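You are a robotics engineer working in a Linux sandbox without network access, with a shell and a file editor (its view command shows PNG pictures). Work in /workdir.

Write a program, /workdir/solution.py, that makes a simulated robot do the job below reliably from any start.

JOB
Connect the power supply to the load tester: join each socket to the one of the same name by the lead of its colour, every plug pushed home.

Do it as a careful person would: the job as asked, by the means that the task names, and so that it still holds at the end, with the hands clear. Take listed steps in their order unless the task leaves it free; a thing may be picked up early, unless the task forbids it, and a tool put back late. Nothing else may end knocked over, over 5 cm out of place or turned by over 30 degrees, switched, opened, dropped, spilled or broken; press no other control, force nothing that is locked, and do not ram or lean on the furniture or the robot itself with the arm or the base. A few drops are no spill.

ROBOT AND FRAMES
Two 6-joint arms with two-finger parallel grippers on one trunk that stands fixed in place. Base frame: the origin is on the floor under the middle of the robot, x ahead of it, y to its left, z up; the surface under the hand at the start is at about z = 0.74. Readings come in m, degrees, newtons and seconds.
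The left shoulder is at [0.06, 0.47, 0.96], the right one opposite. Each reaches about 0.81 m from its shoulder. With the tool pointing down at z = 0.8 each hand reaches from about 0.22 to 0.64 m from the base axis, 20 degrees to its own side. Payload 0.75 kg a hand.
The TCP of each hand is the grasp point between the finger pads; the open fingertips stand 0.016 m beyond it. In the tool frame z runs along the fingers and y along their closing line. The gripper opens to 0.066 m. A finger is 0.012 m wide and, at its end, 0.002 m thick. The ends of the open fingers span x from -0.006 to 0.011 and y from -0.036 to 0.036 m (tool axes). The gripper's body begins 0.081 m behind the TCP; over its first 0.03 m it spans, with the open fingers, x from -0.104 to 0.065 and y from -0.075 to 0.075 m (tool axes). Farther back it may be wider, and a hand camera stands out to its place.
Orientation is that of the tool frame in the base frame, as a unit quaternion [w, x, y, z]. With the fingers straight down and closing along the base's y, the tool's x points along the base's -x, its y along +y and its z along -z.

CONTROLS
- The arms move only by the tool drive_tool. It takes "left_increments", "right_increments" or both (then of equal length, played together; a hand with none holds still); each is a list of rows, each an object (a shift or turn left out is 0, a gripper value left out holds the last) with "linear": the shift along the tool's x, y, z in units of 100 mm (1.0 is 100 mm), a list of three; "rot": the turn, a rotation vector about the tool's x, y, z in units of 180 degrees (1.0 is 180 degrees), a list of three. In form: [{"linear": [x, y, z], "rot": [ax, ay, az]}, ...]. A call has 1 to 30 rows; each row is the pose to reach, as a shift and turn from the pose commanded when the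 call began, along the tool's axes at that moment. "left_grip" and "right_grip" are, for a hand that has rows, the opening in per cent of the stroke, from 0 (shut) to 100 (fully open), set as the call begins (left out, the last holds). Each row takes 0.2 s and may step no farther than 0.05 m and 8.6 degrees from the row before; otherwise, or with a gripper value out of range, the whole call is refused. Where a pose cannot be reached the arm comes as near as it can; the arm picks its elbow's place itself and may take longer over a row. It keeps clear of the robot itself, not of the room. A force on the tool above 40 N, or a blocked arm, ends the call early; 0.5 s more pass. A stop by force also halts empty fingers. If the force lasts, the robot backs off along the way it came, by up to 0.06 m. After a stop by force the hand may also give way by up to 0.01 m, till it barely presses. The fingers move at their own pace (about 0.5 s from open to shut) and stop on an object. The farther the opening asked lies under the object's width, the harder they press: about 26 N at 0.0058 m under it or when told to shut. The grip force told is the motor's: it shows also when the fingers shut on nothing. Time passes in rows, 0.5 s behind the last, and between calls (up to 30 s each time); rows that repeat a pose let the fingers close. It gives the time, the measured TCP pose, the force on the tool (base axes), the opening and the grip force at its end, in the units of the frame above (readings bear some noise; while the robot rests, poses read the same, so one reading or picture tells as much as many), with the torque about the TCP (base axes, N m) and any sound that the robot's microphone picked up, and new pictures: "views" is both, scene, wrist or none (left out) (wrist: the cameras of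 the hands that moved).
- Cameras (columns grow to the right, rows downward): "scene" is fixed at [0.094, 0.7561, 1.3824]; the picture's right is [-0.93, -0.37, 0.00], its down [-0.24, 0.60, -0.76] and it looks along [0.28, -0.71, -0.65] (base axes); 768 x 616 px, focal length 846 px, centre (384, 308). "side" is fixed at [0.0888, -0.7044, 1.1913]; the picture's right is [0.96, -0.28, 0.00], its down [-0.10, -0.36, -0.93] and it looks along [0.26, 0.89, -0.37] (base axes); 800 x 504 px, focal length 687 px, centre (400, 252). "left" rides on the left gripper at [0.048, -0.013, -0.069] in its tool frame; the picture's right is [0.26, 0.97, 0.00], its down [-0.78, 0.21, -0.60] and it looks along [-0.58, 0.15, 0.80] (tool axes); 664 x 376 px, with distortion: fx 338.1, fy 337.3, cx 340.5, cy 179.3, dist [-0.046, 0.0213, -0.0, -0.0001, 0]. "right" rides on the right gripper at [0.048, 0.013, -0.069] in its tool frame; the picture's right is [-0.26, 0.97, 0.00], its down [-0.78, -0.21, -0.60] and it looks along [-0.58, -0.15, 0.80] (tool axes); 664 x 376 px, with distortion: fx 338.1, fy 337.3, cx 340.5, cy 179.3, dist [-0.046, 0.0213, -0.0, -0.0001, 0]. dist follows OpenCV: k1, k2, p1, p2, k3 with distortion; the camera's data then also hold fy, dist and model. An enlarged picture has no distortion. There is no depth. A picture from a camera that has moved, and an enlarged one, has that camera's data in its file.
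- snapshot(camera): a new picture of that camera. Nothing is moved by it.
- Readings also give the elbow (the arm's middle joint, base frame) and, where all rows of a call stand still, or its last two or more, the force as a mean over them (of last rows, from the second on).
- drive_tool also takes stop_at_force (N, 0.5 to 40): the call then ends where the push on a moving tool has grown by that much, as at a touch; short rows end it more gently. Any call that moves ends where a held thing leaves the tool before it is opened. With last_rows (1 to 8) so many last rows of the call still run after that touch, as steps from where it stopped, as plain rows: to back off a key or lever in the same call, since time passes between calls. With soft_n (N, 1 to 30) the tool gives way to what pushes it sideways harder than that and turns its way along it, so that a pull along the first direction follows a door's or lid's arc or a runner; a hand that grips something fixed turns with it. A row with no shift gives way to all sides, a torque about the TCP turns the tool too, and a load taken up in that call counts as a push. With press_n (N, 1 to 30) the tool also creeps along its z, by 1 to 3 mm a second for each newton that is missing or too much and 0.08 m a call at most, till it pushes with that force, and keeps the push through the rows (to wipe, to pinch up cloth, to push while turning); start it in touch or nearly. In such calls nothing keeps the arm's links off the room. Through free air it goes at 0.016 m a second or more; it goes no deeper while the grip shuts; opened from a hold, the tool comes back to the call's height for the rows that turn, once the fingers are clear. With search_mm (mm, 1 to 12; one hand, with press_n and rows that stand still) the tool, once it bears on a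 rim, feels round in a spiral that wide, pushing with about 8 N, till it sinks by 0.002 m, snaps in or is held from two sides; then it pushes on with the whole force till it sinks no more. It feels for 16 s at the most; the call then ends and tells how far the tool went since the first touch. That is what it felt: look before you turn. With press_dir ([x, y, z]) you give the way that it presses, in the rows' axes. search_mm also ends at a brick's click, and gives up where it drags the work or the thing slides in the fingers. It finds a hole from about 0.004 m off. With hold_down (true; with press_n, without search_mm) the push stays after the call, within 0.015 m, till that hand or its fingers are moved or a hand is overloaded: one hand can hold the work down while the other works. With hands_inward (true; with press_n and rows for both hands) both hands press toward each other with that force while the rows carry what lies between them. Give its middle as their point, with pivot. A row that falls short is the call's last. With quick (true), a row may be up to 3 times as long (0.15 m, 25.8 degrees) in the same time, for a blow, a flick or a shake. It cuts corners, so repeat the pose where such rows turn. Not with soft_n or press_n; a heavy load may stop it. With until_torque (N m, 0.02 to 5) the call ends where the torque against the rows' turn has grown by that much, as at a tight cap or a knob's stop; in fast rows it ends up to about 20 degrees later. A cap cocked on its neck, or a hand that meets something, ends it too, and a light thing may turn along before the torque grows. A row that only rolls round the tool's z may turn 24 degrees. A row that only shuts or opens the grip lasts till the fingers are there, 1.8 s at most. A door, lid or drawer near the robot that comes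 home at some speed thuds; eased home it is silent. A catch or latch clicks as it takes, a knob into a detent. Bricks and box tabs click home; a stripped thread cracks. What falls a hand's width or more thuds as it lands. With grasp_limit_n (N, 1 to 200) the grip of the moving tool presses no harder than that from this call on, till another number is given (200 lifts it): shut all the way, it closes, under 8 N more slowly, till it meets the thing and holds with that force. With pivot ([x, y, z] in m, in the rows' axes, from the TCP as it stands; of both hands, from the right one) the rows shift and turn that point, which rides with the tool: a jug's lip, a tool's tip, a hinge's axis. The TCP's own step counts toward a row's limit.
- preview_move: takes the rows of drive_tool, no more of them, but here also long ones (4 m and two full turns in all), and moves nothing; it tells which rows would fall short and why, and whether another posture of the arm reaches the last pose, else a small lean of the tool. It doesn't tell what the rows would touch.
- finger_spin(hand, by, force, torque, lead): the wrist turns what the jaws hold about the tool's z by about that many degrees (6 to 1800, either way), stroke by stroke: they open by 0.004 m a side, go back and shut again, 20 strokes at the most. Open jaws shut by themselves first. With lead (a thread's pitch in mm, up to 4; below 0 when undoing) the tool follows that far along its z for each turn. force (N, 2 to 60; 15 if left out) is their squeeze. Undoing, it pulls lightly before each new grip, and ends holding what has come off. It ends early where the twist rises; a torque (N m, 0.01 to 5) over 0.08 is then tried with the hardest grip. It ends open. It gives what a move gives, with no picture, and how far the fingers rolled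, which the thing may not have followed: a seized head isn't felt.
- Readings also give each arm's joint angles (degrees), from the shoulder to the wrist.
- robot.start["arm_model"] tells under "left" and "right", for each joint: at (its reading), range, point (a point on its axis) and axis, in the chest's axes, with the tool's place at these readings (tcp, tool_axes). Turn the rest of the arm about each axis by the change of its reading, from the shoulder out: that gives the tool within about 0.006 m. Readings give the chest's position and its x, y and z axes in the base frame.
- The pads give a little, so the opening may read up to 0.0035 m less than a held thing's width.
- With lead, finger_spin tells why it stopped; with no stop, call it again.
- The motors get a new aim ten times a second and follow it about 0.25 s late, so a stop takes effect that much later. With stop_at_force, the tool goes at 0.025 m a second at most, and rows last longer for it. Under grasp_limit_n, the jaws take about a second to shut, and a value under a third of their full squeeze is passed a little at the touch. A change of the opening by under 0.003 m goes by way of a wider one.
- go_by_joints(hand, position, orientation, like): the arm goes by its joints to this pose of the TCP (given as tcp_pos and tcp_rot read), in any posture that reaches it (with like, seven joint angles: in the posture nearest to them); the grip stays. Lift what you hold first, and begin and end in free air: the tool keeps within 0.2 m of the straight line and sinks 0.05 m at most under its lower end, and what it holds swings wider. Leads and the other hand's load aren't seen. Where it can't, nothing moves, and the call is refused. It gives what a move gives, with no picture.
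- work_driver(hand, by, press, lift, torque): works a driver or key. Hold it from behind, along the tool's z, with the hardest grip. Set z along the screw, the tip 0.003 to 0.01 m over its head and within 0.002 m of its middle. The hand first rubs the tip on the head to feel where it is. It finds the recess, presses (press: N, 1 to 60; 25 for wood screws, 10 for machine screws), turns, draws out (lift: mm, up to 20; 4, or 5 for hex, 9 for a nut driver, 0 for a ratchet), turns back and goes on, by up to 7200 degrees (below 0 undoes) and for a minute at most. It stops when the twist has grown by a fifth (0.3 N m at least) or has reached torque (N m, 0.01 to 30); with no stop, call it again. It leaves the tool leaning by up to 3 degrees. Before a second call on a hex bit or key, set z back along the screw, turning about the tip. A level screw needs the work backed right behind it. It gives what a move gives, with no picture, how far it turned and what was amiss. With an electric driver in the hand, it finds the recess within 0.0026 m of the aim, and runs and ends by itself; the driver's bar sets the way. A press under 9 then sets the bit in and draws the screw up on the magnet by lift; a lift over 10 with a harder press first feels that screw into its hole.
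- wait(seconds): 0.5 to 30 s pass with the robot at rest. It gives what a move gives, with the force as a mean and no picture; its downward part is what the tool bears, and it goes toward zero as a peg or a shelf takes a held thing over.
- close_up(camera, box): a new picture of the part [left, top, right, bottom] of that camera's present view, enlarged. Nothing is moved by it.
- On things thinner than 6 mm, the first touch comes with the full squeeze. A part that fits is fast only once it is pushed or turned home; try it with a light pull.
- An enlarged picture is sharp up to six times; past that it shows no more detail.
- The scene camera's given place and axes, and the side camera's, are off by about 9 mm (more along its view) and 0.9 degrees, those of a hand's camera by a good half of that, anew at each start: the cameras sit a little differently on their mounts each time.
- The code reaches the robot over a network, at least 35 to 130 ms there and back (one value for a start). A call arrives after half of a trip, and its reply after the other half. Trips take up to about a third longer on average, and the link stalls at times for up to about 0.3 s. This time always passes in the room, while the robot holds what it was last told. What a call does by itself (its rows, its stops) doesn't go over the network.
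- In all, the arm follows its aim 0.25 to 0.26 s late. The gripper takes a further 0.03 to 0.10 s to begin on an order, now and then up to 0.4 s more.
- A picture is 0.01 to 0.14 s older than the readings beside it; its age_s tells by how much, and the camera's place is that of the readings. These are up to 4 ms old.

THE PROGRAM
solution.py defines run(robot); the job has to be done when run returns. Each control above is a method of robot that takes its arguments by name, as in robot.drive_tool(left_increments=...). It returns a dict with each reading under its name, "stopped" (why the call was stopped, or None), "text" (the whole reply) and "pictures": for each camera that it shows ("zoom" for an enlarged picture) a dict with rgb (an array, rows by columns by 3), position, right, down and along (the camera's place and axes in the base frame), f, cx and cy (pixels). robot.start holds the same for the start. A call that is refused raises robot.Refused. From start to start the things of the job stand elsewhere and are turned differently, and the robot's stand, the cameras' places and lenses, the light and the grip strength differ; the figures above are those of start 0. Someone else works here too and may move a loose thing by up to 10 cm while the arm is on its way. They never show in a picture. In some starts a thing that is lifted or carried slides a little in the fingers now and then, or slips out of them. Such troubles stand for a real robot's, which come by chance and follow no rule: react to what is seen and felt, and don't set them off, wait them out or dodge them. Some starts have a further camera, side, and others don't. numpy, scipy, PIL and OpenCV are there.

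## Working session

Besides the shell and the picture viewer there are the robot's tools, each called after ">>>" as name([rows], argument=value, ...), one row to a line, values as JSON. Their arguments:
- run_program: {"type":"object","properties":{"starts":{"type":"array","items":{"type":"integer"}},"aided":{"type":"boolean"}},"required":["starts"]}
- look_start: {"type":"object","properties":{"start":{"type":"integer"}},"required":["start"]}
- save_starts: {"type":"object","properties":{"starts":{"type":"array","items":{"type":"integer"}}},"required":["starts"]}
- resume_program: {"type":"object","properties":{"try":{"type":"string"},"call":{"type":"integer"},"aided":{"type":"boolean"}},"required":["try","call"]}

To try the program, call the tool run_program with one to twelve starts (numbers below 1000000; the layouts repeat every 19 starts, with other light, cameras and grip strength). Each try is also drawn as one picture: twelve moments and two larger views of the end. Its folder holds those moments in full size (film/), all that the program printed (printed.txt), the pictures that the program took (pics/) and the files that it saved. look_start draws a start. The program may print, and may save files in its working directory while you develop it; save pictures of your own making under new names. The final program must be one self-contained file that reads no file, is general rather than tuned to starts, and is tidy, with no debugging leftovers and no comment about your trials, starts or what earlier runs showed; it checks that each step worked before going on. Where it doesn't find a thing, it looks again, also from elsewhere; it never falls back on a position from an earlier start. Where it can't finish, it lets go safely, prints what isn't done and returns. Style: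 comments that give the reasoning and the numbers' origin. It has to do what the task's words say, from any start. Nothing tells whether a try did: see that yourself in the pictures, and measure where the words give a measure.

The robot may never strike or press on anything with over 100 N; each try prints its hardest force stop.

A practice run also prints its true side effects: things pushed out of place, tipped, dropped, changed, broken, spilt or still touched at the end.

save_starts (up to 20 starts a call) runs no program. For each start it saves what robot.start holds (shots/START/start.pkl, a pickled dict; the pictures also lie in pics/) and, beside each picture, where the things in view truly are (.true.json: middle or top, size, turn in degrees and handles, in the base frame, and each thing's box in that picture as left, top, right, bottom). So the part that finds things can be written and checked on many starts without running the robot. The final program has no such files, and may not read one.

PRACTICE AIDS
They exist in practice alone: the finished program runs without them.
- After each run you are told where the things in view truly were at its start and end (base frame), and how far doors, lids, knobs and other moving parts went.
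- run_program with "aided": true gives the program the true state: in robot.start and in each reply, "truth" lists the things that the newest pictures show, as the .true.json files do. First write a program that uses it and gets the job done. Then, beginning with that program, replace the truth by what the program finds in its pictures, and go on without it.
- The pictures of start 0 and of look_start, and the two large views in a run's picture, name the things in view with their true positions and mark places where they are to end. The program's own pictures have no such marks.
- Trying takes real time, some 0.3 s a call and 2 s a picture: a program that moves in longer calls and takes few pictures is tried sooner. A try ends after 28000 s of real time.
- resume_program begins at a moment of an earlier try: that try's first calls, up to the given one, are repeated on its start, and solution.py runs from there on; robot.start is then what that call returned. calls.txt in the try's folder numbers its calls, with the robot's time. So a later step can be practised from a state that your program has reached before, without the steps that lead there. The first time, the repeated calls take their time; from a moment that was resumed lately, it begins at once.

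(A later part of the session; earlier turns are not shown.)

```bash
cd /workdir; cat dev/p8.py
```

```text
# ---------------------------------------------------------------- the job

CARRY = 0.06              # the height for moving a lead over the others: its middle sags by up to 4 cm
SLACK = 8 * MM            # by which a carried lead's plugs are kept closer than its length
LOW, TAUT = 0.02, 3 * MM  # the same two for a lead that runs under a loop: a lying plug is 13 mm high
SEATED = 1.9 * MM         # a level plug that is home measures up to 1.5 mm out, one before its latch 4 mm
STEPS = 40                # five leads, a few laid aside and a few handed over take a dozen; the rest is for setbacks
# A picture that makes no sense can break a fit. That is a setback like any other: no hand may be left loaded.
TROUBLES = (Setback, ArithmeticError, LookupError, TypeError, ValueError, np.linalg.LinAlgError, cv2.error)


class Job:
    """Looks, plans and does one step at a time. A setback only leads to the next look."""

    def __init__(self, robot):
        self.rig = Rig(robot)
        self.arms, self.bench = self.rig.arms, Bench(self.rig.arms)
        self.eyes = Eyes(self.rig, self.bench)
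        self.hands = Hands(self.rig, self.bench, self.eyes)
        self.planner = None
        self.lead, self.others, self.loops = None, (), ()  # the lead in hand, all the rest, and those plugged in
        self.doubted = set()                 # plugs whose pushing was cut short, or that may have come out
        self.hidden = set()                  # plugs that didn't show in their sockets at the last look
        self.proud = {}                      # how far the plugs stand out that may not be home
        self.pushes = collections.Counter()  # how often each of them has been pushed again

    def step(self):
        """Do the next thing. Tells whether the job is done."""
        bench = self.bench
        if not self.planner:
            self.eyes.calibrate()
            self.planner = Planner(self.arms, bench)
        self.loops = tuple(self.planner.loops[colour] for colour in COLOURS if not bench.open_ends(colour))
        if 'pop' in self.rig.heard:
            self.rig.heard.remove('pop')
            self.doubted |= bench.plugged
        if self.doubted:
            self.verify(self.doubted)
            return False
        if len(self.loops) == len(COLOURS):
            return self.verify(set(bench.plugged))
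        pile = self.eyes.survey()
        note_survey(self, pile)  # dev
        step = self.planner.next_step(pile, self.loops)
        if not step:
            raise Setback('a lead is nowhere to be seen')
        self.lead, spot = next(lead for lead in pile if lead.colour == step[0]), step[1]
        untwisting = self.planner.untwisting(self.lead, self.eyes.twists, pile + self.loops)
        if untwisting:
            _, self.lead, spot, option = untwisting
            print('UNTWIST', untwisting[0], option[0], option[2].end, [(a.colour, e, b.colour, k) for a, e, b, k in self.eyes.twists], file=LOG)  # dev
        self.others = tuple(lead for lead in pile if lead is not self.lead) + self.loops
        note_plan(self, spot)  # dev
        # The plugs that this lead is about to bar the fingers from have their last chance now.
        barred = {(colour, 0) for colour in AFTER[self.lead.colour]}
        if spot:
            self.shift(spot, [option] if untwisting else self.planner.shift_holds(self.lead, self.others, spot))
        elif not barred or self.verify(barred):
            self.connect()
        return False

    def take(self, options):
        """Take the lead by these options and lift it just clear of the others. Gives the
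        loops that it has still to be drawn out from under."""
        holds = [Hold(*option[1:]) for option in options]
        print('TAKE', *[f"{h.arm.hand} {o[0]:.2f} {'plug' if h.station.on_plug else 'cable'} {h.station.plug[:3, 3] / MM} {h.stance}" for o, h in zip(options, holds)], file=LOG)  # dev
        if max(option[0] for option in options) >= HOPELESS:
            # Better to go back to a hold that has failed than to have none.
            self.planner.misses = [miss for miss in self.planner.misses if miss[0] != self.lead.colour]
            raise Setback(f'there is no way to take hold of the {self.lead.colour} lead')
        # Noted as misses beforehand, since any step from here on may fail.
        self.planner.misses += [(hold.colour, hold.T[:3, 3]) for hold in holds]
        self.hands.take(holds)
        self.hands.carry(lifted(self.hands.plugs(), LOW, TAUT), pace=8)
        del self.planner.misses[-len(holds):]
        above = self.eyes.pile[self.eyes.pile.index(self.lead):]
        self.eyes.lifted = [lead for lead in above if len(lead.crossings(self.lead))]
        if len(self.lead.ends) == 1 or any(hold.station.ringed(loop) for hold in holds for loop in self.loops):
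            return []
        return [loop for loop in self.loops if len(self.lead.crossings(loop))]

    def draw_out(self, loops):
        """Draw the lead towards the robot, low and taut, till it is out from under these loops.
        Lifted sooner, it would lever their plugs askew in the sockets."""
        # 2 cm past the loops, or as far as the deck leaves room for the gripper's rail.
        x = max(min(loop.cable[:, 0].min() for loop in loops) - 0.02, DECK_X + 0.085)
        plugs = self.hands.plugs()
        there = straight(x, np.mean([T[1, 3] for T in plugs]), LYING + LOW, TAUT)
        if len(self.hands.holds) == 1:
            there = [shifted(T, (x - T[0, 3], 0, 0)) for T in plugs]
        self.hands.carry(there, pace=10)

    def lift(self, height):
        """The held plugs' poses, raised to this height."""
        return [shifted(T, max(height - T[2, 3], 0) * UP) for T in lifted(self.hands.plugs(), 0, SLACK - TAUT)]

    def shift(self, spot, options):
        """Lay the lead in another place, by one end or both."""
        self.planner.shifts[self.lead.colour] += 1
        loops = self.take(options)
        if any(len(spot.crossings(loop)) for loop in loops):
            self.hands.carry(lifted(spot.plugs, LOW, TAUT), pace=10)
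        else:
            if loops:
                self.draw_out(loops)
            self.hands.carry(self.lift(LYING + CARRY), pace=12)
            self.hands.carry(lifted(spot.plugs, CARRY, SLACK))
        self.hands.lay_down(spot)

    def present(self, landing):
        """Bring the held plugs, high over the loops, before their sockets; or one over its landing.
        They come down 35 mm before the panels, so that a nose that is off can't catch on a box."""
        colour, over, there = self.lead.colour, [], []
        for end in (0, 1):
            laid = self.planner.handed_over(self.lead, end)
            T = landing.plugs[end] if laid else self.bench.home(colour, end, 0.035)
            over.append(shifted(T, (TABLE + OVER - T[2, 3]) * UP))
            there.append(shifted(T, CARRY * UP) if laid else self.bench.home(colour, end, 0.022))
        self.hands.carry(self.lift(TABLE + OVER), pace=12)
        self.hands.carry(over)
        self.hands.carry(there, pace=15)

    def connect(self):
        """Take the loose ends and plug them in, one after the other. Where the tester's socket is
        too far for the right arm, that lays its end down within the left arm's reach."""
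        options, (_, landing) = self.planner.plug_holds(self.lead, self.others)
        loops = self.take(options)
        if loops:
            self.draw_out(loops)
        self.present(landing)
        for hold in self.hands.holds:
            if not self.planner.handed_over(self.lead, hold.end):
                self.plug_in(hold)
        if landing:
            self.hands.lay_down(landing)

    def plug_in(self, hold):
        self.doubted = {(hold.colour, hold.end)}
        self.hands.plug_in(hold)
        self.doubted = set()

    def verify(self, plugs):
        """Look at these plugs' sockets, and tell whether there was nothing to mend. A plug that sits
        there but hasn't snapped or stands out is pushed again; so is one that droops, which looks
        the same from above. One that did snap but doesn't show may only be hidden: it counts as out
        once its socket is seen empty, or it is seen on the table."""
        bench, (gaps, empty) = self.bench, self.eyes.inspect(plugs)
        print('GAPS', {f'{plug[0][0]}{plug[1]}': round(float(gap / MM), 1) for plug, gap in sorted(gaps.items())}, empty, file=LOG)  # dev
        self.hidden = plugs & bench.plugged - set(gaps) - empty
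        views = self.eyes.overview(0) if self.hidden else []
        out = empty & bench.plugged
        out |= {plug for plug in self.hidden if any(self.eyes.plugs_in(view, plug[0]) for view in views)}
        self.proud = {plug: gap for plug, gap in gaps.items() if gap > SEATED or plug not in bench.plugged}
        bench.plugged, self.doubted = bench.plugged - out | set(gaps), set()
        again = [plug for plug in self.proud if self.pushes[plug] < 2]  # what two pushes don't mend is reported
        for plug in again:
            self.reseat(*plug)
        return not (out or again)

    def reseat(self, colour, end):
        """Take a plug where it stands out of its socket, if the fingers fit there, and push it home."""
        bench, plug = self.bench, (colour, end)
        self.pushes[plug] += 1
        plugs = [bench.home(colour, k) @ pose((-self.proud[plug] * (k == end), 0, 0)) for k in (0, 1)]
        others = [loop for loop in self.planner.loops.values()
                  if loop.colour != colour and (loop.colour, end) in bench.plugged]
        cost, *way = self.planner.firm_hold(Lead(colour, plugs), end, others)
        hold = Hold(*way)
        print('RESEAT', plug, round(self.proud[plug] / MM, 1), cost, file=LOG)  # dev
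        if cost < 2.5:  # at that cost a finger would come down on another plug
            # Plugs that are home are masked in the pictures, and this one has to show.
            bench.plugged.remove(plug)
            try:
                self.hands.take([hold])
            finally:
                bench.plugged.add(plug)
            # Behind its latch it only needs setting straight.
            self.hands.push_home(hold, 13 if self.proud[plug] < 3 * MM else 23)

    def refuge(self):
        """The nearest good place to lay down the lead in hand. A way of 12 cm counts as much as a shift."""
        planner, colour = self.planner, self.lead.colour
        ends = self.bench.open_ends(colour)
        spots = planner.spots(colour, ends) + [self.lead] * (ends == self.lead.ends)
        return min(spots, key=lambda spot: planner.uneven(spot, self.others) + sum(
            cramp(hold.arm, self.bench, hold.carrying(spot.plugs[hold.end]), hold.opening)
            + 8 * norm(hold.plug[:3, 3] - spot.plugs[hold.end][:3, 3]) for hold in self.hands.holds))

    def unload(self):
        """Put down what the hands still hold."""
        hands = self.hands
        for hold in hands.holds:
            # A plug that has slid may still hang in the fingers by its boot or cable.
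            hold.station = copy.copy(hold.station)
            hold.station.width = hold.arm.opening
        # A hand can just open if it is empty, or its plug is all but on the table or latched.
        loose = [hold for hold in hands.holds if hold.arm.opening < 1.5 * MM or hold.plug[2, 3] < LYING + 15 * MM
                 or (hold.colour, hold.end) in self.bench.plugged]
        if loose:
            hands.let_go(loose)
        if not hands.holds:
            return
        spot, plugs = self.refuge(), hands.plugs()
        if any(norm((hold.plug - spot.plugs[hold.end])[:2, 3]) > 0.02 for hold in hands.holds):
            # Straight back first, in case a nose is in its socket.
            back = [T @ pose((-0.02 * (T[0, 0] > 0.8), 0, 0)) for T in plugs]
            hands.carry(back, pace=4, touching=True)
            up = [shifted(T, max(LYING + CARRY - T[2, 3], 0) * UP) for T in back]
            hands.carry(up, lifted(spot.plugs, CARRY, SLACK))
        hands.lay_down(spot)

    def recover(self):
        """Get the hands free. The robot may report a slip a move late, hence the repeats.
        In the last resort a plug is lowered where it is."""
        for _ in range(3):
            try:
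                return self.unload()
            except TROUBLES as trouble:
                print(f'While letting go: {trouble}.')
        for hold in self.hands.holds:
            down = shifted(hold.arm.tool, (LYING + 0.01 - hold.plug[2, 3]) * UP)
            with contextlib.suppress(*TROUBLES):
                self.rig.drive({hold.arm: down}, 8, touching=True)
            with contextlib.suppress(*TROUBLES):
                self.hands.let_go([hold])

    def finish(self):
        """Take the hands clear, and say how things stand."""
        with contextlib.suppress(*TROUBLES):
            self.rig.travel({arm: self.bench.aside(arm) if self.planner else arm.raised(arm.tool) for arm in self.arms})
        missing = [f'{colour} at the {box}' for colour in COLOURS for end, box in enumerate(BOXES)
                   if (colour, end) not in self.bench.plugged - set(self.proud) - self.hidden]
        print('Not seen to be home: ' + ', '.join(missing) if missing else 'All ten plugs are home.')


def run(robot):
    job = Job(robot)
    for _ in range(STEPS):
        try:
            checkpoint(job)  # dev
            if job.step():
                break
        except TROUBLES as trouble:
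            print('SETBACK', trouble if isinstance(trouble, Setback) else traceback.format_exc(), file=LOG); note_setback(job)  # dev
            print(f'Setback: {trouble}.')
            job.recover()
    job.finish()
    note_end(job)  # dev
```

```bash
cd /workdir; cat dev/p7.py
```

```text
# ---------------------------------------------------------------- looking

class Eyes:
    """What the hands' cameras find out. The fixed cameras are too far off to be of use."""

    def __init__(self, rig, bench):
        self.rig, self.bench, self.arms = rig, bench, rig.arms
        self.pile, self.lifted = (), ()  # the Leads as last seen, and those of them that have been lifted since
        self.twists = []                 # the twists among them

    def look_at(self, targets, R, distance, opening=STROKE):
        """Take a picture of each arm's target, with the tool turned as R has it for that arm.
        The target shows just beyond the fingertips. What is out of reach is left out."""
        goals = {}
        for arm, target in targets.items():
            eye = arm.mount[:3, 3]
            sight = eye + unit(np.array([9, 0, 25]) * MM - eye) * distance
            goals[arm] = arm.nearest(pose(target - R[arm] @ sight, R[arm]))
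        goals = {arm: T for arm, T in goals.items() if arm.margin(T) > -0.5 * DEG}
        idle = {arm: self.bench.aside(arm) for arm in self.arms if len(self.bench.boxes) == 2}
        views = self.rig.travel({**idle, **goals}, dict.fromkeys(goals, opening), look=goals) if goals else {}
        return list(views.values())

    def face(self, aside, yaw, lean, roll, distance):
        """Each arm looks at its own side's panel, with the tool turned by these degrees."""
        targets = {arm: place(self.bench.boxes[box], (0, aside, 0.035)) for arm, box in zip(self.arms, BOXES)}
        R = turned(yaw * DEG, 0, roll * DEG) @ tool_axes(lean * DEG)
        return self.look_at(targets, dict.fromkeys(targets, R), distance)

    def calibrate(self):
        """Find the boxes, and learn the arms' errors by seeing them from several sides."""
        rig, bench = self.rig, self.bench
        for arm in self.arms:
            rig.sync(arm)
        first = rig.rest(self.arms, 3, dict.fromkeys(self.arms, STROKE), look=self.arms)
        for arm in self.arms:
            bench.fit_fingers(arm, [first[arm]])
        views, bench.sightings = [], []

        def search(new):
            for view in new:
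                views.append(view)
                bench.search(view)

        # Sweep along the far half of what the arms reach, till both boxes have shown.
        for aside in (0, 0.09, -0.09, 0.18, -0.18):
            targets = {arm: (0.49, y + aside, TABLE + 0.03) for arm, y in zip(self.arms, (0.2, -0.07))}
            search(self.look_at(targets, dict.fromkeys(targets, tool_axes(28 * DEG)), 0.28))
            if len(bench.boxes) == 2:
                break
        else:
            raise Setback('the supply and the tester are not both in sight')
        # The wrists' errors can only be told apart if the pictures differ in yaw, lean and roll.
        for stance in ((0, 0, 15, 0, 0.22), (0.06, 30, 24, 0, 0.26), (0, 28, 22, 8, 0.22), (0, 25, 36, -10, 0.19),
                       (0, -5, 30, 0, 0.19), (0, -25, 36, 10, 0.21), (-0.06, -28, 20, -8, 0.25)):
            search(self.face(*stance))
        # Seeing the other arm's box too ties the two arms' frames together. The right arm has the farther to go.
        for arm, box, inner, yaw, distance in ((self.arms[0], 'tester', 0.045, -20, 0.26),
                                               (self.arms[1], 'supply', -0.015, 42, 0.3)):
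            R = turned(yaw * DEG) @ tool_axes(35 * DEG)
            search(self.look_at({arm: place(bench.boxes[box], (0, inner, 0.035))}, {arm: R}, distance))
        for arm in self.arms:
            bench.fit_fingers(arm, [first[arm]] + [view for view in views if view.arm is arm])
        bench.adjust()
        print('sightings', collections.Counter((arm.hand, box) for arm, _, box, _ in bench.sightings), file=LOG)  # dev
        # With the errors roughly known, panels that were only partly in view count as well.
        bench.sightings = []
        for view, box in itertools.product(views, BOXES):
            bench.sight(view, box)
        bench.adjust()
        print('sightings', collections.Counter((arm.hand, box) for arm, _, box, _ in bench.sightings), np.sort(bench.misfits)[-4:], file=LOG)  # dev
        print('boxes', *(np.r_[T[:3, 3] / MM, heading(T) / DEG] for T in bench.boxes.values()), file=LOG)  # dev

    def screen(self, view, margin=1.0):
        """Mask the fingers, the boxes and the plugs that are home. Gives the camera's pose."""
        camera = view.arm.camera(view)
        view.screens = view.fingers(margin) + self.bench.cases(camera) + self.bench.seated(camera, 1.5 * margin)
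        return camera

    def plugs_in(self, view, colour, near=None, height=0.0):
        """The loose plugs in a view that lie this high over the table, as (worth, pose); with `near`,
        only those about that pose."""
        camera, found = self.screen(view), []
        # A plug in its socket hides its pale nose, which makes up a quarter of its likeness.
        least = 0.55 if near is None or near[0, 3] < self.bench.wall - NOSE else 0.35

        def wanted(point):
            """Before the robot and within its reach; with `near`, within a plug's length of that."""
            return 0.1 < point[0] < 0.7 and (near is None or norm(point - near[:3, 3]) < 0.04)

        for fit in find_plugs(view, camera, colour, TABLE + height, wanted, near):
            whole = len(Plug(colour).edges(inverse(fit.T)[:3, 3]).points)
            print('  plug', view.arm.hand, colour, (camera @ fit.T)[:3, 3] / MM, round(fit.likeness, 2), fit.found, fit.expected, whole, file=LOG)  # dev
            # Crossing cables can pass for a plug in one of these respects, but not in all three.
            if fit.likeness > least and fit.share > 0.5 and fit.found > 0.4 * whole:
                found.append((fit.likeness + fit.found / whole - norm(fit.T[:3, 3]), camera @ fit.T))
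        return found

    def overview(self, aside):
        """Three pictures a hand. Between them they leave nothing hidden behind the fingers."""
        views, sides = [], dict(zip(self.arms, (1, -1)))
        for depth, apart, lean, yaw, opening in ((0.28, 0.16, -18, -15, STROKE), (0.24, 0.24, -18, 0, STROKE),
                                                 (0.24, 0.2, 0, -15, 0)):
            x, y = self.bench.wall - depth, self.bench.middle + aside
            targets = {arm: (x, y + side * apart, TABLE) for arm, side in sides.items()}
            R = {arm: turned(side * yaw * DEG) @ tool_axes(lean * DEG) for arm, side in sides.items()}
            views += self.look_at(targets, R, 0.31, opening)
        return views

    def survey(self):
        """Look the table over. Gives the leads that aren't fully plugged in, from the bottom up."""
        bench, views = self.bench, []
        sighted = {colour: [] for colour in COLOURS if bench.open_ends(colour)}

        def search(new):
            views.extend(new)
            for view, colour in itertools.product(new, sighted):
                sighted[colour] += self.plugs_in(view, colour)

        def loose(colour):
            """The clearest plugs that one cable can join."""
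            plugs = [bench.home(colour, end) for end in (0, 1) if (colour, end) in bench.plugged]
            for _, T in sorted(sighted[colour], key=lambda item: -item[0]):
                if len(plugs) < 2 and all(0.025 < norm(T[:3, 3] - other[:3, 3]) < CABLE + 0.07 for other in plugs):
                    plugs.append(T)
            return plugs

        def pile():
            for view in views:
                self.screen(view, 2.0)
            chart = Chart(views, (0.14, bench.middle - 0.45), (0.46, 0.9))
            self.chart = chart  # dev
            leads = {colour: chart.lead(colour, loose(colour)[::-1], bench.open_ends(colour))
                     for colour in filter(loose, sighted)}
            # The lead that was lifted has come to lie on the rest, but for those that rode along on it.
            order = sorted((lead for lead in self.pile if lead.colour in leads), key=lambda lead: (
                lead not in self.lifted and lead.strayed(leads[lead.colour]), lead in self.lifted))
            self.twists = chart.twists(leads.values())
            return chart.piled(leads.values(), [lead.colour for lead in order])

        for aside in (0, 0.08, -0.08):
            search(self.overview(aside))
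            if all(map(loose, sighted)):
                break
        leads = pile()
        unseen = [(self.arms[end], lead.plugs[end]) for lead in leads for end in (0, 1) if not lead.found[end]]
        for arm, T in unseen:
            search(self.look_at({arm: T[:3, 3]}, {arm: tool_axes(-12 * DEG)}, 0.22))
        # A plug that was dropped may have come to rest on the loops, or on the tester's plugs, 35 mm high.
        missing = [colour for colour in sighted if bench.plugged and len(loose(colour)) < 2]
        for view, colour, height in itertools.product(views, missing, (12 * MM, 24 * MM, 36 * MM)):
            sighted[colour] += self.plugs_in(view, colour, height=height)
        self.pile, self.lifted = pile() if unseen or missing else leads, ()
        return self.pile

    def refit(self, view, hold):
        """Move a Hold to where its plug or cable shows now. Tells whether it does show."""
        before = hold.T  # dev
        if hold.station.on_plug:
            found = self.plugs_in(view, hold.colour, hold.T)
            if found:
                hold.T = max(found, key=lambda item: item[0])[1] @ inverse(hold.station.plug)
            print('refit', view.arm.hand, len(found), step_to(before, hold.T) / U, file=LOG)  # dev
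            return bool(found)
        along, across = np.arange(-24, 25, 2) * MM, np.arange(-25, 25.1, 0.5) * MM
        grid = np.stack(np.meshgrid(along, across, [1.5 * RADIUS], indexing='ij'), -1)[:, :, 0]
        there = inverse(self.screen(view)) @ hold.T
        X, eye = place(there, grid), inverse(there)[:3, 3]
        tint = colour_scores(sample(view.rgb, view.project(X)))[..., COLOURS.index(hold.colour)] * view.shows(X)
        # Seen from aside, the cable covers a wider strip of the table.
        whole = np.abs(tint.sum(1) * 0.5 * MM * eye[2] / norm(eye[1:]) - 2.2 * RADIUS) < RADIUS
        shows = whole.sum() >= 8  # a third of the stretch is enough for a line
        if shows:
            slope, offset = np.polyfit(along[whole], tint[whole] @ across / tint[whole].sum(1), 1)
            hold.T = hold.T @ pose((0, offset, 0), turned(np.arctan(slope)))
        print('refit cable', view.arm.hand, whole.sum(), np.median(tint.sum(1)) / 2, step_to(before, hold.T) / U, file=LOG)  # dev
        return shows

    def see_grip(self, view, hold):
        """Measure how a held plug sits. It can only slide and tip between the fingers; if it
        isn't where it was, it has done so, and the search is widened."""
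        arm, plug = view.arm, Plug(hold.colour)
        view.screens, prior, best = view.fingers(0.0), inverse(arm.mount) @ hold.grip, None
        for wide in (1, 3):
            spread = np.diag([2 * MM * wide, 0.3 * MM, 1.5 * MM * wide, 0.7 * DEG, 3 * DEG * wide, 0.7 * DEG]) ** 2
            fit = fit_edges(view, plug, prior, prior, spread, (8, 5, 3, 1.5, 0.8, 0.5)[-3 - wide:])
            best = fit if best is None or fit.found > 1.2 * best.found else best
            if best.share > 0.7:
                break
        print('held', arm.hand, best.found, best.expected, step_to(prior, best.T) / U, 'tip', place(inverse(arm.mount @ best.T), TIP) / MM, 'lean', round(np.arctan2(*(arm.mount @ best.T)[[2, 0], 0] * (1, -1)) / DEG, 1), file=LOG)  # dev
        SHOWN.append((view, [best]))  # dev
        if best.share > 0.45:
            hold.grip = arm.mount @ best.T
        view.screens = view.fingers(1.0) + [(part, inverse(best.T), 0.6) for part in plug.parts]

    def see_socket(self, view, hold):
        """The held plug's socket, as this picture shows it beside that plug."""
        self.see_grip(view, hold)
        view.screens += self.bench.seated(view.arm.camera(view), 1.2)
        box = list(BOXES)[hold.end]
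        panel = self.bench.sight(view, box)
        fit = self.bench.fit  # dev
        print('socket', fit.found, fit.expected, step_to(self.bench.boxes[box], panel) / U, file=LOG)  # dev
        SHOWN[-1][1].append(fit)  # dev
        return panel @ pose(socket_at(box, hold.colour))

    def see_gap(self, view, camera, plug):
        """How far a plug stands out of its socket, as (gap, edge points found); None if it isn't
        there. Its edges can't be told from the frame's next to the panel, so those are masked.
        A plug has play to turn about its nose, and its cable draws it towards the other box."""
        bench, (colour, end) = self.bench, plug
        view.screens = view.fingers(1.0) + bench.cases(camera, 2.5) + bench.seated(camera, 1.0, bench.plugged - {plug})
        home, lever = inverse(camera) @ bench.home(*plug), pose((NOSE, 0, 0))
        about_nose = carried(inverse(lever))
        spread = about_nose @ spread_of((3, 0.6, 0.3), (0.5, 0.5, 4)) @ about_nose.T
        # Home, askew, and stopped by the latch.
        guesses = [home @ lever @ pose((-out * MM, 0, 0), turned((1 - 2 * end) * yaw * DEG)) @ inverse(lever)
                   for out, yaw in ((0, 0), (2, 9), (6, 0))]
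        fit = max((fit_edges(view, Plug(colour), T, T, spread, (4, 2, 1.2, 0.7)) for T in guesses),
                  key=lambda fit: fit.found)
        # An empty frame has edges of that colour too, but doesn't fill the plug's top with it.
        top = place(fit.T, np.array(list(itertools.product((-10, -6, -2), (-3, 0, 3), [6]))) * MM)
        tint = colour_scores(sample(view.rgb, view.project(top)[None]))[0, :, COLOURS.index(colour)] * view.shows(top)
        SHOWN[-1][1].append(fit)  # dev
        print('inspect', plug, fit.found, fit.expected, round(float(tint.mean()), 2), step_to(home, fit.T) / U, file=LOG)  # dev
        if 'REPLAY' in globals(): SEEN.append((plug, fit.found, fit.share, tint.mean(), inverse(home) @ fit.T))  # dev
        if fit.share > 0.45 and fit.found > 20 and tint.mean() > 0.75:
            # The rounded rear edge makes a plug look 0.8 mm longer. Askew, it stands on one corner.
            off = inverse(home) @ fit.T
            return max(-off[0, 3] - 0.8 * MM, WIDTH[colour] / 2 * MM * abs(off[1, 0])), fit.found
        return None

    def see_mouth(self, view, camera, plug):
        """Whether that plug's socket shows empty. A plug would cover its mouth with its colour, and so
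        would a cable that is in the way. The points lie 2 mm inside the smallest mouth."""
        bench = self.bench
        view.screens = view.fingers(1.0) + bench.seated(camera, 1.0, bench.plugged - {plug})
        points = np.array(list(itertools.product([HOME / MM], (-2, 0, 2), (-1, 1)))) * MM
        mouth = place(inverse(camera) @ bench.home(*plug), points)
        tints = colour_scores(sample(view.rgb, view.project(mouth)[None]))[..., :DARK]
        if 'REPLAY' in globals(): MOUTHS.append((plug, view.shows(mouth).all(), tints.max(), tints.max(-1).mean()))  # dev
        return view.shows(mouth).all() and tints.max() < 0.3

    def inspect(self, plugs):
        """How far each of these plugs stands out of its socket, and those whose sockets show empty
        from two sides. One that shows there from none of four sides has no gap."""
        bench, seen, empty = self.bench, collections.defaultdict(list), collections.Counter()
        for count, (aside, yaw) in enumerate(((0, 18), (0, -18), (0.05, 0), (-0.05, 0))):
            if count >= 2 and all(plug in seen for plug in plugs):
                break
            for view in self.face(aside, yaw, 22, 0, 0.23):
                camera, end = view.arm.camera(view), self.arms.index(view.arm)
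                box = list(BOXES)[end]
                view.screens = view.fingers(1.0) + bench.seated(camera, 1.2, bench.plugged | plugs)
                # The gap is measured from the panel as this same picture shows it.
                camera = bench.boxes[box] @ inverse(bench.sight(view, box)) @ camera
                SHOWN.append((view, [bench.fit]))  # dev
                for plug in sorted(plug for plug in plugs if plug[1] == end):
                    sighting = self.see_gap(view, camera, plug)
                    if sighting:
                        seen[plug].append(sighting)
                    empty[plug] += self.see_mouth(view, camera, plug)
        gaps = {plug: np.average([gap for gap, _ in found], weights=[points for _, points in found])
                for plug, found in seen.items()}
        return gaps, {plug for plug in plugs if empty[plug] >= 2 and plug not in gaps}


# ---------------------------------------------------------------- handling

# A held plug meets its socket best when aimed 2 mm high and 0.4 mm to the arm's own side, as the
# wrist gives way at the touch. The socket's chamfer takes about 1.5 mm; after a miss the aim
# goes round by that much.
AIMS = np.array([(0, 0), (0, 1), (1, 0.5), (-1, 0.5), (0, -1.2), (1.5, 1.5), (-1.5, -0.5)]) + (0.4, 2.0)
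# Sideways pushes, in N, that rock a plug past the edges it catches on.
ROCKING = 2.5 * np.array([(1, 0), (1, 1), (-1, 1), (-1, -1), (1, -1), (0, 0)])


class Hands:
    """Taking up, carrying, laying down and plugging in."""

    def __init__(self, rig, bench, eyes):
        self.rig, self.bench, self.eyes = rig, bench, eyes

    @property
    def holds(self):
        return [arm.hold for arm in self.rig.arms if arm.hold]

    def check(self):
        """Each hand has to read the width of what it holds, less what the pads give."""
        for hold in self.holds:
            if not -4.5 * MM < hold.arm.opening - hold.station.width < 1.5 * MM:
                raise Setback(f'the {hold.arm.hand} hand has no proper hold on the {hold.colour} lead')

    def take(self, holds):
        """Grasp a lead. Two looks on the way down make up for the arms' errors, and show
        whether it has been moved meanwhile."""
        rig, arms = self.rig, [hold.arm for hold in holds]

        def backed(distance):
            return {hold.arm: hold.backed(distance) for hold in holds}

        def widest(hold):
            """Wide fingers hide less of the plug, but there isn't always room for them."""
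            return next((opening for opening in hold.opening + np.array([14, 7]) * MM
                         if cramp(hold.arm, self.bench, hold.backed(0.018), opening) < HOPELESS), hold.opening)

        # 45 mm back the fingertips clear any heap of leads, 15 to 18 mm back a plug that lies flat.
        wide = {hold.arm: widest(hold) for hold in holds}
        views = rig.travel({**{arm: self.bench.aside(arm) for arm in rig.arms}, **backed(0.045)}, wide, look=arms)
        far = [self.eyes.refit(views[hold.arm], hold) for hold in holds]
        views = rig.drive(backed(0.018), 12, 1, look=arms)
        near = [self.eyes.refit(views[hold.arm], hold) for hold in holds]
        if not np.logical_or(far, near).all():
            raise Setback(f'the {holds[0].colour} lead is not where it was')
        rig.drive(backed(0.015), 6, 1, {hold.arm: hold.opening for hold in holds})
        rig.settle(backed(0.015), 1.5)
        on_plugs = {hold.arm: hold.backed(0) for hold in holds if hold.station.on_plug}
        rig.drive(backed(0), 5, 1, touching=len(on_plugs) < len(holds))
        rig.settle(on_plugs, 1.2)
        for hold in holds:
            print('down', hold.arm.hand, step_to(hold.backed(0), hold.arm.tool) / U, place(hold.arm.tool, TIP) / MM, hold.arm.force, file=LOG)  # dev
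            hold.arm.hold = hold
        rig.rest(arms, 3, dict.fromkeys(arms, 0))
        for hold in holds:
            # The fingers centre the plug and square it up; the rest is as it lay.
            step = step_to(hold.grip, inverse(hold.arm.tool) @ hold.T @ hold.station.plug)
            hold.grip = stepped(hold.grip, step * (1, 0, 1, 0, 1, 0))
            print('shut', hold.arm.hand, round(hold.arm.opening / MM, 1), step / U, file=LOG)  # dev
        self.check()

    def carry(self, *legs, pace=20, touching=False, look=()):
        """Take the held plugs through the legs, each a pose for either end of the lead."""
        routes = {hold.arm: [hold.carrying(leg[hold.end]) for leg in legs] for hold in self.holds}
        views = self.rig.drive(routes, pace, 1, look=look, touching=touching)
        self.check()
        return views

    def plugs(self):
        """Where the held plugs are; an end that isn't held is given the other's pose."""
        return [self.holds[0].plug, self.holds[-1].plug]

    def let_go(self, holds, room=0.0):
        """Open, and draw the fingers back the way they came."""
        arms = [hold.arm for hold in holds]
        self.rig.rest(arms, 3, {hold.arm: max(hold.opening, hold.arm.opening + 5 * MM) + room for hold in holds})
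        for arm in arms:
            arm.hold = None
        self.rig.drive({arm: arm.tool @ pose((0, 0, -0.045)) for arm in arms}, 12)

    def lay_down(self, spot):
        """Lower the lead, from above that spot, and let go."""
        self.carry(lifted(spot.plugs, 0.012, 4 * MM), pace=12, touching=True)
        self.carry(lifted(spot.plugs, 0, 2 * MM), pace=4, touching=True)
        self.let_go(self.holds, 4 * MM)

    def plug_in(self, hold):
        """Steer a plug by sight to just before its socket, then push till its latch snaps."""
        rig, arm, mating = self.rig, hold.arm, Mating(self, hold)
        home = self.bench.home(hold.colour, hold.end)
        for y, z in AIMS * (1 - 2 * rig.arms.index(arm), 1):
            # Gaps in mm. Nearer than 8, the plug hides its socket's frame.
            for gap in (18, 8):
                views = rig.drive({arm: mating.at(-gap, y, z)}, 5, 1, look=[arm])
                mating.socket = self.eyes.see_socket(views[arm], hold)
                print('nose', mating.nose, file=LOG)  # dev
                self.check()
                if cramp(arm, self.bench, hold.carrying(home), hold.station.width) >= HOPELESS:
                    raise Setback(f'the {hold.colour} plug has slid in the fingers')
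            for gap in (4.5, 1.8):
                rig.drive({arm: mating.at(-gap, y, z)}, 2, 1)
            print('try', hold.colour, hold.end, y, z, mating.nose, file=LOG)  # dev
            if mating.press(y, z):
                print('HOME', hold.colour, hold.end, arm.hand, y, z, mating.nose, file=LOG)  # dev
                return self.let_go([hold])
            mating.push([mating.nose - (back, 0, 0) for back in (1, 2.5, 4)], [(-1, 0, 0)] * 3)
            rig.drive({arm: mating.at(-14, y, z)}, 4, touching=True)
        raise Setback(f'the {hold.colour} plug does not go in')

    def push_home(self, hold, most):
        """Push on a plug that already sits in its socket, with `most` N at the most."""
        mating = Mating(self, hold)
        mating.press(*mating.nose[1:], mating.nose[0], most)
        self.let_go([hold])


class Mating:
    """A held plug at its socket. Points are those of its nose, in mm from the socket's mouth."""

    def __init__(self, hands, hold):
        self.hands, self.hold, self.rig = hands, hold, hands.rig
        self.socket = hands.bench.home(hold.colour, hold.end) @ pose((HOME, 0, 0))

    @property
    def nose(self):
        return place(inverse(self.socket) @ self.hold.plug, (NOSE, 0, 0)) / MM

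    def at(self, *point):
        """The tool's pose that has the nose at this point."""
        return self.hold.carrying(self.socket @ pose(np.array(point) * MM - (NOSE, 0, 0)))

    @property
    def latched(self):
        return 'snap' in self.rig.heard

    def push(self, points, forces):
        """One row for each point, with the fingertips pushing by these forces, in N."""
        arm, pushes = self.hold.arm, np.array(forces, float) @ self.socket[:3, :3].T
        try:
            self.rig.send({arm: arm.commands([self.at(*point) for point in points], pushes)})
        finally:
            # The robot may call itself blocked at the very snap; that plug is not to be drawn back.
            if self.latched:
                self.hands.bench.plugged.add((self.hold.colour, self.hold.end))
        print('push', np.array(forces[-1]), self.nose, arm.force, self.latched, file=LOG)  # dev
        self.hands.check()

    def press(self, y, z, depth=0.0, most=27):
        """Touch, and push harder step by step as long as the plug goes in. Tells whether its latch
        snapped. The nose reads below 0.3 mm on the rim and 4 mm where the latch begins. The push
        sets out gently, in case it is on the rim, and stays well under the robot's own stop at 40 N."""
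        force = 7
        self.rig.heard.discard('snap')
        self.push([(depth + x, y, z) for x in (-0.5, 0, 0.3, 0.5, 0.5)],
                  [(share * force, 0, 0) for share in (0, 0.2, 0.6, 1, 1)])
        depths = [self.nose[0]]
        while not self.latched and force < most:
            force += 2
            ahead = self.nose + (1.2 if depths[-1] < 1 else 2.5, 0, 0)
            self.push([ahead] * len(ROCKING), [(force, *way) for way in ROCKING])
            depths.append(self.nose[0])
            # Still on the rim, or jammed short of the latch for two pushes: more force won't help.
            if depths[-1] < 0.3 or len(depths) > 3 and depths[-1] < min(4, depths[-3] + 0.3):
                break
        if self.latched:
            # The snap relieves the arm, so push once more, up to the stop.
            force += 3
            self.push([self.nose + (1, 0, 0)] * 3, [(force, 0, 0)] * 3)
        # Ease off: the sprung arm would jump once it is free.
        self.push([self.nose] * 5, [(force * share, 0, 0) for share in (0.7, 0.4, 0.2, 0, 0)])
        return self.latched
```

```bash
cd /workdir; cat dev/p4.py
```

```text
# ---------------------------------------------------------------- the arms

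STROKE = 66 * MM
TIP = np.array([3.3, 0, 16]) * MM  # the middle between the fingertips, in the tool frame
# Each joint's torque over the angle by which it trails its command, in N m per radian. The
# waist is so soft that a push commanded straight ahead would mostly go sideways.
STIFFNESS = np.array([75, 450, 400, 55, 115, 10])
# The edge of the robot's own deck, as near as its check against itself lets a hand come.
DECK_X, DECK_Z = 0.177, 0.838
OVER = 0.105  # a height that clears the supply, the tallest thing here, by 2 cm


def read_pose(reply, hand):
    w, *xyz = reply[hand + '_tcp_rot']
    return pose(reply[hand + '_tcp_pos'], Rotation.from_quat([*xyz, w]).as_matrix())


class Arm:
    """Where one hand truly is, and what to command to bring it somewhere.

    The joints read some degrees off and the camera sits some millimetres off; `errors` and
    `mount` hold what the pictures have told of that. A joint also rests short of its command:
    by `sag`, and by `slack` against the way it last went. Both are learnt from each move."""

    def __init__(self, hand, start):
        self.hand = hand
        self.chain = Chain(start['arm_model'][hand], np.array(start['chest position']))
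        self.errors = np.zeros(12)  # six joint offsets, and a step at the flange
        self.cast = colour_cast(start['pictures'][hand]['rgb'])
        self.told = inverse(read_pose(start, hand)) @ View(start['pictures'][hand], self.cast).read
        self.mount, self.pictures = self.told, 1
        # First guesses: the task's centimetre of droop, most of it in the shoulder, which carries the most.
        self.sag = np.array([0, 1.0, 0.4, 0, 0, 0]) * DEG
        self.slack = np.array([0.2, 0.75, 0.45, 0.2, 0.2, 0.15]) * DEG
        self.doubt = np.tile(np.diag([0.3 * DEG, 0.15 * DEG]) ** 2, (6, 1, 1))
        self.way = np.zeros(6)
        self.berth = 0.0  # by how much more than usual its commands keep off the deck
        self.hold = None  # the Hold that it has on a lead
        self.note(start)
        self.lose_command()

    def note(self, reply):
        self.read = read_pose(reply, self.hand)
        q = self.chain.joints(self.read)
        self.q = np.array(reply[self.hand + '_joint angles'])[self.chain.real] * DEG if q is None else q
        self.opening = reply[self.hand + '_width']
        self.force = np.array(reply.get(self.hand + '_mean force', reply[self.hand + '_force']))  # dev

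    def lose_command(self):
        """The robot has changed the command by itself: take it to be where the arm rests."""
        self.command, self.known = self.chain.forward(self.q - self.sag), False
        self.doubt[:, 0, 0] += self.slack ** 2

    def tool_at(self, q):
        return stepped(self.chain.forward(q + self.errors[:6]), self.errors[6:])

    @property
    def tool(self):
        return self.tool_at(self.q)

    def joints_for(self, T):
        q = self.chain.joints(T @ inverse(stepped(np.eye(4), self.errors[6:])))
        return None if q is None else q - self.errors[:6]

    def margin(self, T, last_too=True):
        q = self.joints_for(T)
        return -1.0 if q is None else self.chain.margin(q * (1, 1, 1, 1, 1, last_too))

    def nearest(self, T):
        """The pose itself or, if it lies too far out, the first in reach on the way to the shoulder."""
        inward = unit((self.chain.shoulder - T[:3, 3]) * (1, 1, 0))
        poses = (shifted(T, far * inward) for far in np.arange(0, 0.08, 2 * MM))
        return next((near for near in poses if self.margin(near, False) > -0.5 * DEG), T)

    def raised(self, T):
        """The pose high enough for the hand to pass over the boxes and the leads."""
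        lowest = place(T, hand_points(STROKE))[:, 2].min()
        return self.nearest(shifted(T, max(TABLE + OVER - lowest, 0) * UP))

    def off_deck(self, T):
        """A command moved ahead or up, whichever is less, so that the robot won't cut it short."""
        X = place(T, hand_points(round(self.opening, 3)))
        deep = (DECK_X, DECK_Z) - X[:, ::2] + self.berth
        ahead, up = deep[(deep > 0).all(1)].max(0, initial=0)
        return shifted(T, (ahead, 0, 0) if ahead < up else (0, 0, up))

    def commands(self, poses, pushes=None):
        """The commands that lead the tool through these poses, each just beyond the slack,
        and that make the fingertips push with these forces. No joint is sent against its end."""
        last, commands = self.q, []
        for T, push in zip(poses, np.zeros((len(poses), 3)) if pushes is None else pushes):
            q = self.joints_for(T)
            if q is None:
                raise Setback(f'the {self.hand} arm cannot reach')
            q = np.clip(last + wrap(q - last), *(self.chain.limits + (2.5 * DEG, -2.5 * DEG)).T)
            # A joint that hardly moves stays on the side of the slack where it is.
            self.way = np.clip(self.way + (q - last) / (0.03 * DEG), -1, 1)
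            axes, points = self.chain.hinges(q)
            strain = np.cross(axes, place(T, TIP) - points) @ push / STIFFNESS
            commands.append(self.off_deck(self.chain.forward(q - self.sag + self.way * self.slack + strain)))
            last = q
        return commands

    def learn(self, before):
        """A Kalman step for each joint's sag and slack. Rest places scatter by about 0.15
        degrees, more after a long move, and the sag changes with the posture."""
        asked = self.chain.joints(self.command)
        if asked is None:
            return
        # A surprise of more than 0.6 degrees rather means that something is in the way.
        surprise = np.clip(self.q - asked - self.sag + self.way * self.slack, -0.6 * DEG, 0.6 * DEG)
        for j, moved in enumerate(np.abs(self.q - before)):
            doubt = self.doubt[j] + np.diag([0.04 * DEG + 0.01 * moved, 0.02 * DEG]) ** 2
            h = np.array([1, -self.way[j]])
            gain = doubt @ h / (h @ doubt @ h + ((0.1 if j < 3 else 0.3) * DEG + 0.01 * moved) ** 2)
            self.sag[j] += gain[0] * surprise[j]
            self.slack[j] = np.clip(self.slack[j] + gain[1] * surprise[j], 0, 2 * DEG)
            self.doubt[j] = doubt - np.outer(gain, h @ doubt)

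    def view(self, picture):
        """A picture of this hand's camera, with the joint angles at which it was taken."""
        view = View(picture, self.cast)
        self.pictures += 1
        self.told = between(self.told, inverse(self.read) @ view.read, 1 / self.pictures)
        q = self.chain.joints(view.read @ inverse(self.told))
        view.arm, view.q, view.opening = self, self.q if q is None else q, self.opening
        view.screens = view.fingers(1.0)
        return view

    def camera(self, view):
        return self.tool_at(view.q) @ self.mount

    def levers(self, q, T):
        """How the pose T, as seen from the hand, steps with each of the arm's errors."""
        axes, points = self.chain.hinges(q + self.errors[:6])
        joints = carried(T) @ np.c_[np.cross(points, axes), axes].T
        return -np.c_[joints, carried(inverse(self.tool_at(q)) @ T)]


class Setback(Exception):
    """A step didn't work out; the job goes on from a fresh look."""


def subdivided(starts, routes, pace, turning):
    """Each arm's route in equally many rows of at most `pace` mm and `turning` degrees."""
    routes = {arm: np.reshape(route, (-1, 4, 4)) for arm, route in routes.items()}
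    rows = {arm: [starts[arm]] for arm in routes}
    for leg in range(max(map(len, routes.values()))):
        ends = {arm: (rows[arm][-1], route[min(leg, len(route) - 1)]) for arm, route in routes.items()}
        steps = [step_to(*pair) for pair in ends.values()]
        count = 1 + int(max(max(norm(s[:3]) / MM / pace, norm(s[3:]) / DEG / turning) for s in steps))
        for arm, pair in ends.items():
            rows[arm] += [between(*pair, k / count) for k in range(1, count + 1)]
    return {arm: poses[1:] for arm, poses in rows.items()}


class Rig:
    """Moves the arms through true poses."""

    def __init__(self, robot):
        self.robot = robot
        self.arms = [Arm(hand, robot.start) for hand in HANDS]
        self.reply = robot.start
        self.heard = set()  # a latch snaps as it takes, and pops when it is pulled out

    def note(self, reply):
        self.reply = reply
        self.heard |= {sound for sound in ('snap', 'pop') if sound in str(reply.get('heard'))}
        for arm in self.arms:
            arm.note(reply)

    def sync(self, arm):
        """Rows count from the commanded pose, which a move by the joints sets outright."""
        if arm.known:
            return
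        x, y, z, w = Rotation.from_matrix(arm.command[:3, :3]).as_quat()
        position = arm.command[:3, 3].tolist()
        with contextlib.suppress(self.robot.Refused):
            self.note(self.robot.go_by_joints(hand=arm.hand, position=position, orientation=[w, x, y, z]))
            arm.known = not self.reply['stopped']

    def send(self, commands, openings=None, look=()):
        """Send commanded poses, 30 rows a call, within the limits of 50 mm and 8.6 degrees a row."""
        commands = subdivided({arm: arm.command for arm in commands}, commands, 48, 8.3)
        total = len(next(iter(commands.values())))
        for first in range(0, total, 30):
            order = {'views': 'wrist' if len(look) == len(commands) and first + 30 >= total else 'none'}
            for arm, poses in commands.items():
                steps = [step_to(arm.command, T) for T in poses[first:first + 30]]
                order[arm.hand + '_increments'] = [
                    {'linear': (s[:3] * 10).tolist(), 'rot': (s[3:] / np.pi).tolist()} for s in steps]
                if openings and arm in openings:
                    order[arm.hand + '_grip'] = float(np.clip(100 * openings[arm] / STROKE, 0, 100))
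            try:
                self.note(self.robot.drive_tool(**order))
            except self.robot.Refused as refusal:
                raise Setback(f'a move was refused: {refusal}')
            # Rows that fall short leave the command elsewhere too, as a stop does.
            short = [key for key, value in self.reply.items() if isinstance(value, str) and value.startswith('row ')]
            if self.reply['stopped'] or short:
                for arm in self.arms:
                    arm.lose_command()
                    arm.berth += 4 * MM * any(arm.hand in key and 'body' in self.reply[key] for key in short)
                raise Setback(self.reply['stopped'] or short[0])
            for arm, poses in commands.items():
                arm.command = poses[first:first + 30][-1]

    def drive(self, routes, pace=30, pause=0, openings=None, look=(), touching=False):
        """Take the arms together to a pose each, or through lists of poses, by `pace` mm a row, and
        stay for `pause` rows. Gives new Views from the arms in `look`. `touching` says that something
        may hold an arm back, so that nothing is to be learnt from where it rests."""
        before = {arm: arm.q for arm in routes}
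        rows = subdivided({arm: arm.tool for arm in routes}, routes, pace, min(7, pace / 2))
        rows = {arm: [arm.nearest(T) for T in poses + poses[-1:] * pause] for arm, poses in rows.items()}
        self.send({arm: arm.commands(poses) for arm, poses in rows.items()}, openings, look)
        if not touching:
            for arm in routes:
                arm.learn(before[arm])
        return self.views(look)

    def travel(self, goals, openings=None, look=()):
        """Take empty hands up, across and down. Across they go evenly in their joints, which
        keeps them in reach and turns each wrist the way round that is open to it."""
        ups = {arm: arm.raised(arm.tool) for arm in goals}
        low = {arm: T for arm, T in ups.items() if T[2, 3] > arm.tool[2, 3] + 0.01}
        if low:
            self.drive(low, pace=25)
        for arm in goals:
            self.sync(arm)
        ends = {arm: (arm.q, arm.joints_for(arm.raised(T))) for arm, T in goals.items()}
        if any(q is None for _, q in ends.values()):
            raise Setback('a place is out of reach')
        count = 1 + int(max(np.abs(last - first).max() for first, last in ends.values()) / (4.5 * DEG))
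        routes = {arm: [arm.raised(arm.tool_at(q)) for q in np.linspace(*ends[arm], count + 1)[1:]] + [T]
                  for arm, T in goals.items()}
        return self.drive(routes, 36, 1, openings, look)

    def views(self, arms):
        pictures = self.reply.get('pictures') or {}
        return {arm: arm.view(pictures.get(arm.hand) or self.robot.snapshot(camera=arm.hand)['pictures'][arm.hand])
                for arm in arms}

    def rest(self, arms, rows=1, openings=None, look=()):
        """Hold the commands, to work the fingers or to take pictures of a still scene."""
        self.send({arm: [arm.command] * rows for arm in arms}, openings, look)
        return self.views(look)

    def settle(self, goals, tolerance):
        """Correct, twice at most, till the fingertips are within `tolerance` mm of their goals."""
        for _ in range(2):
            off = {arm: T for arm, T in goals.items() if norm(place(arm.tool, TIP) - place(T, TIP)) > tolerance * MM}
            if off:
                self.drive(off, pace=6, pause=1)
        for arm, T in goals.items():
            step = step_to(T, arm.tool)
            # Friction alone leaves half of this at the most.
            if norm(step[:3]) > 9 * MM or norm(step[3:]) > 6 * DEG:
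                raise Setback(f'something holds the {arm.hand} hand back')


# ---------------------------------------------------------------- the bench

# Play in the gears scatters each joint by about this much between pictures.
PLAY = np.array([0.04, 0.04, 0.04, 0.1, 0.1, 0.1]) * DEG


class Bench:
    """The boxes' poses and the arms' errors, adjusted together to all sightings of the panels."""

    def __init__(self, arms):
        self.arms, self.panels = arms, {box: Panel(box) for box in BOXES}
        self.boxes, self.sightings = {}, []
        self.plugged = set()  # (colour, end) of each plug that is home

    def fit_fingers(self, arm, views):
        """The camera's true place on the hand, from the outlines of the open fingers."""
        prior, spread = inverse(arm.told), spread_of(6, 0.4)  # the task's figures for a hand's camera
        for view in views:
            view.screens = []
        # The picture that shows the fingers best leads the way for the others.
        fits = [fit_edges(view, Fingers(view.opening), prior, prior, spread, (12, 8, 5, 3, 1.5, 0.7)) for view in views]
        best = max(fits, key=lambda fit: fit.found).T
        fits = [fit_edges(view, Fingers(view.opening), best, prior, spread, (1.5, 0.7)) for view in views]
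        fits = [fit for fit in fits if fit.share > 0.4]
        stiffness = np.linalg.inv(spread)
        pull = stiffness @ step_to(prior, best) + sum(f.pull + f.information @ step_to(f.T, best) for f in fits)
        arm.mount = inverse(stepped(best, -np.linalg.solve(stiffness + sum(f.information for f in fits), pull)))
        for view in views:
            view.screens = view.fingers(1.0)
        print('mount', arm.hand, len(fits), step_to(arm.told, arm.mount) / U, file=LOG)  # dev

    def search(self, view):
        """Sight the panels by their patterns alone, as long as the arm's errors are unknown."""
        camera = view.arm.camera(view)
        for box in BOXES:
            fit = find_panel(view, camera, box, TABLE)
            if fit and fit.share > 0.45:
                self.boxes.setdefault(box, pose(place(camera, fit.T[:3, 3]) * (1, 1, 0) + TABLE * UP))
                self.sightings.append((view.arm, view.q, box, fit))

    def sight(self, view, box):
        """Fit a panel where it is expected. Gives its pose as the arm's model has to take it
        at this posture."""
        camera = view.arm.camera(view)
        levers = view.arm.levers(view.q, self.boxes[box])[:, :6]
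        spread = levers @ np.diag((2 * PLAY) ** 2) @ levers.T + spread_of(0.5, 0.05)
        expected = inverse(camera) @ self.boxes[box]
        fit = fit_edges(view, self.panels[box], expected, expected, spread, (3, 1.5, 0.7))
        if fit.share < 0.9:
            # At full stretch an arm may be half a centimetre off its model.
            spread = 4 * spread + spread_of(2, 0.2)
            wide = fit_edges(view, self.panels[box], expected, expected, spread, (8, 5, 3, 1.5, 0.7))
            fit = wide if wide.found > 1.05 * fit.found + 2 else fit
        self.fit = fit  # dev
        if fit.found < 12 or fit.share < 0.35:  # less than one side of a frame, or chance matches
            return self.boxes[box]
        self.sightings.append((view.arm, view.q, box, fit))
        return camera @ fit.T

    def adjust(self):
        """Gauss-Newton over twelve errors an arm and a box's x, y, z and yaw."""
        # The wrist joints read degrees off, the big ones tenths; the boxes stand on the table.
        arm_spread = np.array([0.3, 0.5, 0.5, 3, 3, 3, 1.5, 1, 2.5, 0.4, 0.4, 0.4])
        arm_spread *= np.repeat([DEG, DEG, MM, DEG], 3)
        stiffness = 1 / np.r_[np.tile(arm_spread, 2), np.tile([1, 1, 0.7 * MM, 3 * DEG], 2)] ** 2
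        for round_ in range(6):
            off = np.zeros(32)
            off[:24] = np.concatenate([arm.errors for arm in self.arms])
            for box, T in self.boxes.items():
                off[24 + 4 * list(BOXES).index(box):][:4] = 0, 0, T[2, 3] - TABLE, heading(T)
            curvature, slope = np.diag(stiffness), stiffness * off
            self.misfits = []  # dev
            for arm, q, box, fit in self.sightings:
                levers = arm.levers(q, self.boxes[box])
                J = np.zeros((6, 32))
                J[:, 12 * self.arms.index(arm):][:, :12] = levers
                J[[0, 1, 2, 5], 24 + 4 * list(BOXES).index(box) + np.arange(4)] = 1
                play = levers[:, :6] @ np.diag(PLAY ** 2) @ levers[:, :6].T + spread_of(0.15, 0.05)
                soften = np.linalg.inv(np.eye(6) + fit.information @ play)
                step = step_to(fit.T, inverse(arm.tool_at(q) @ arm.mount) @ self.boxes[box])
                information, pull = soften @ fit.information, soften @ (fit.pull + fit.information @ step)
                misfit = step @ information @ step
                # Once the errors are roughly known, a sighting that is 5 sigma off counts half.
                weight = 1 / (1 + misfit / (25 if round_ > 2 else 2500))
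                self.misfits.append(misfit)  # dev
                curvature, slope = curvature + weight * J.T @ information @ J, slope + weight * J.T @ pull
            change = -np.linalg.solve(curvature, slope)
            for k, arm in enumerate(self.arms):
                arm.errors = arm.errors + change[12 * k:][:12]
            for box, T in self.boxes.items():
                x, y, z, yaw = change[24 + 4 * list(BOXES).index(box):][:4]
                self.boxes[box] = stepped(T, np.array([x, y, z, 0, 0, yaw]))

    @property
    def wall(self):
        """How far ahead the panels stand."""
        return min(T[0, 3] for T in self.boxes.values())

    @property
    def middle(self):
        return np.mean([T[1, 3] for T in self.boxes.values()])

    def aside(self, arm):
        """Where an idle hand waits: high up, beyond the outer side of its own box."""
        box, side = (('supply', 1), ('tester', -1))[self.arms.index(arm)]
        y = self.boxes[box][1, 3] + side * (BOXES[box][1] / 2 * MM + 0.1)
        return pose((self.wall - 0.19, y, TABLE + 0.2), tool_axes(0))

    def open_ends(self, colour):
        return tuple(end for end in (0, 1) if (colour, end) not in self.plugged)

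    def home(self, colour, end, gap=None):
        """A plug's pose in its socket, or with its nose `gap` before it."""
        box = list(BOXES)[end]
        return self.boxes[box] @ pose(socket_at(box, colour) - (HOME if gap is None else NOSE + gap, 0, 0))

    def cases(self, camera, margin=0.0):
        """The boxes, as screens of a View."""
        return [(self.panels[box].case, inverse(T) @ camera, margin) for box, T in self.boxes.items()]

    def seated(self, camera, margin, plugs=None):
        """The plugs that are home, as screens of a View."""
        return [(part, inverse(self.home(*plug)) @ camera, margin)
                for plug in (self.plugged if plugs is None else plugs) for part in Plug(plug[0]).parts]

    def room(self, points):
        """How near these points come to either box, or to the lugs at its sides."""
        nearest = np.inf
        for box, T in self.boxes.items():
            half = np.array(BOXES[box]) * MM / 2
            out = np.abs(place(inverse(T), points) - half * (1, 0, 1)) - half - (0, 6 * MM, 0)
            nearest = min(nearest, norm(np.maximum(out, 0)).min())
        return nearest
```

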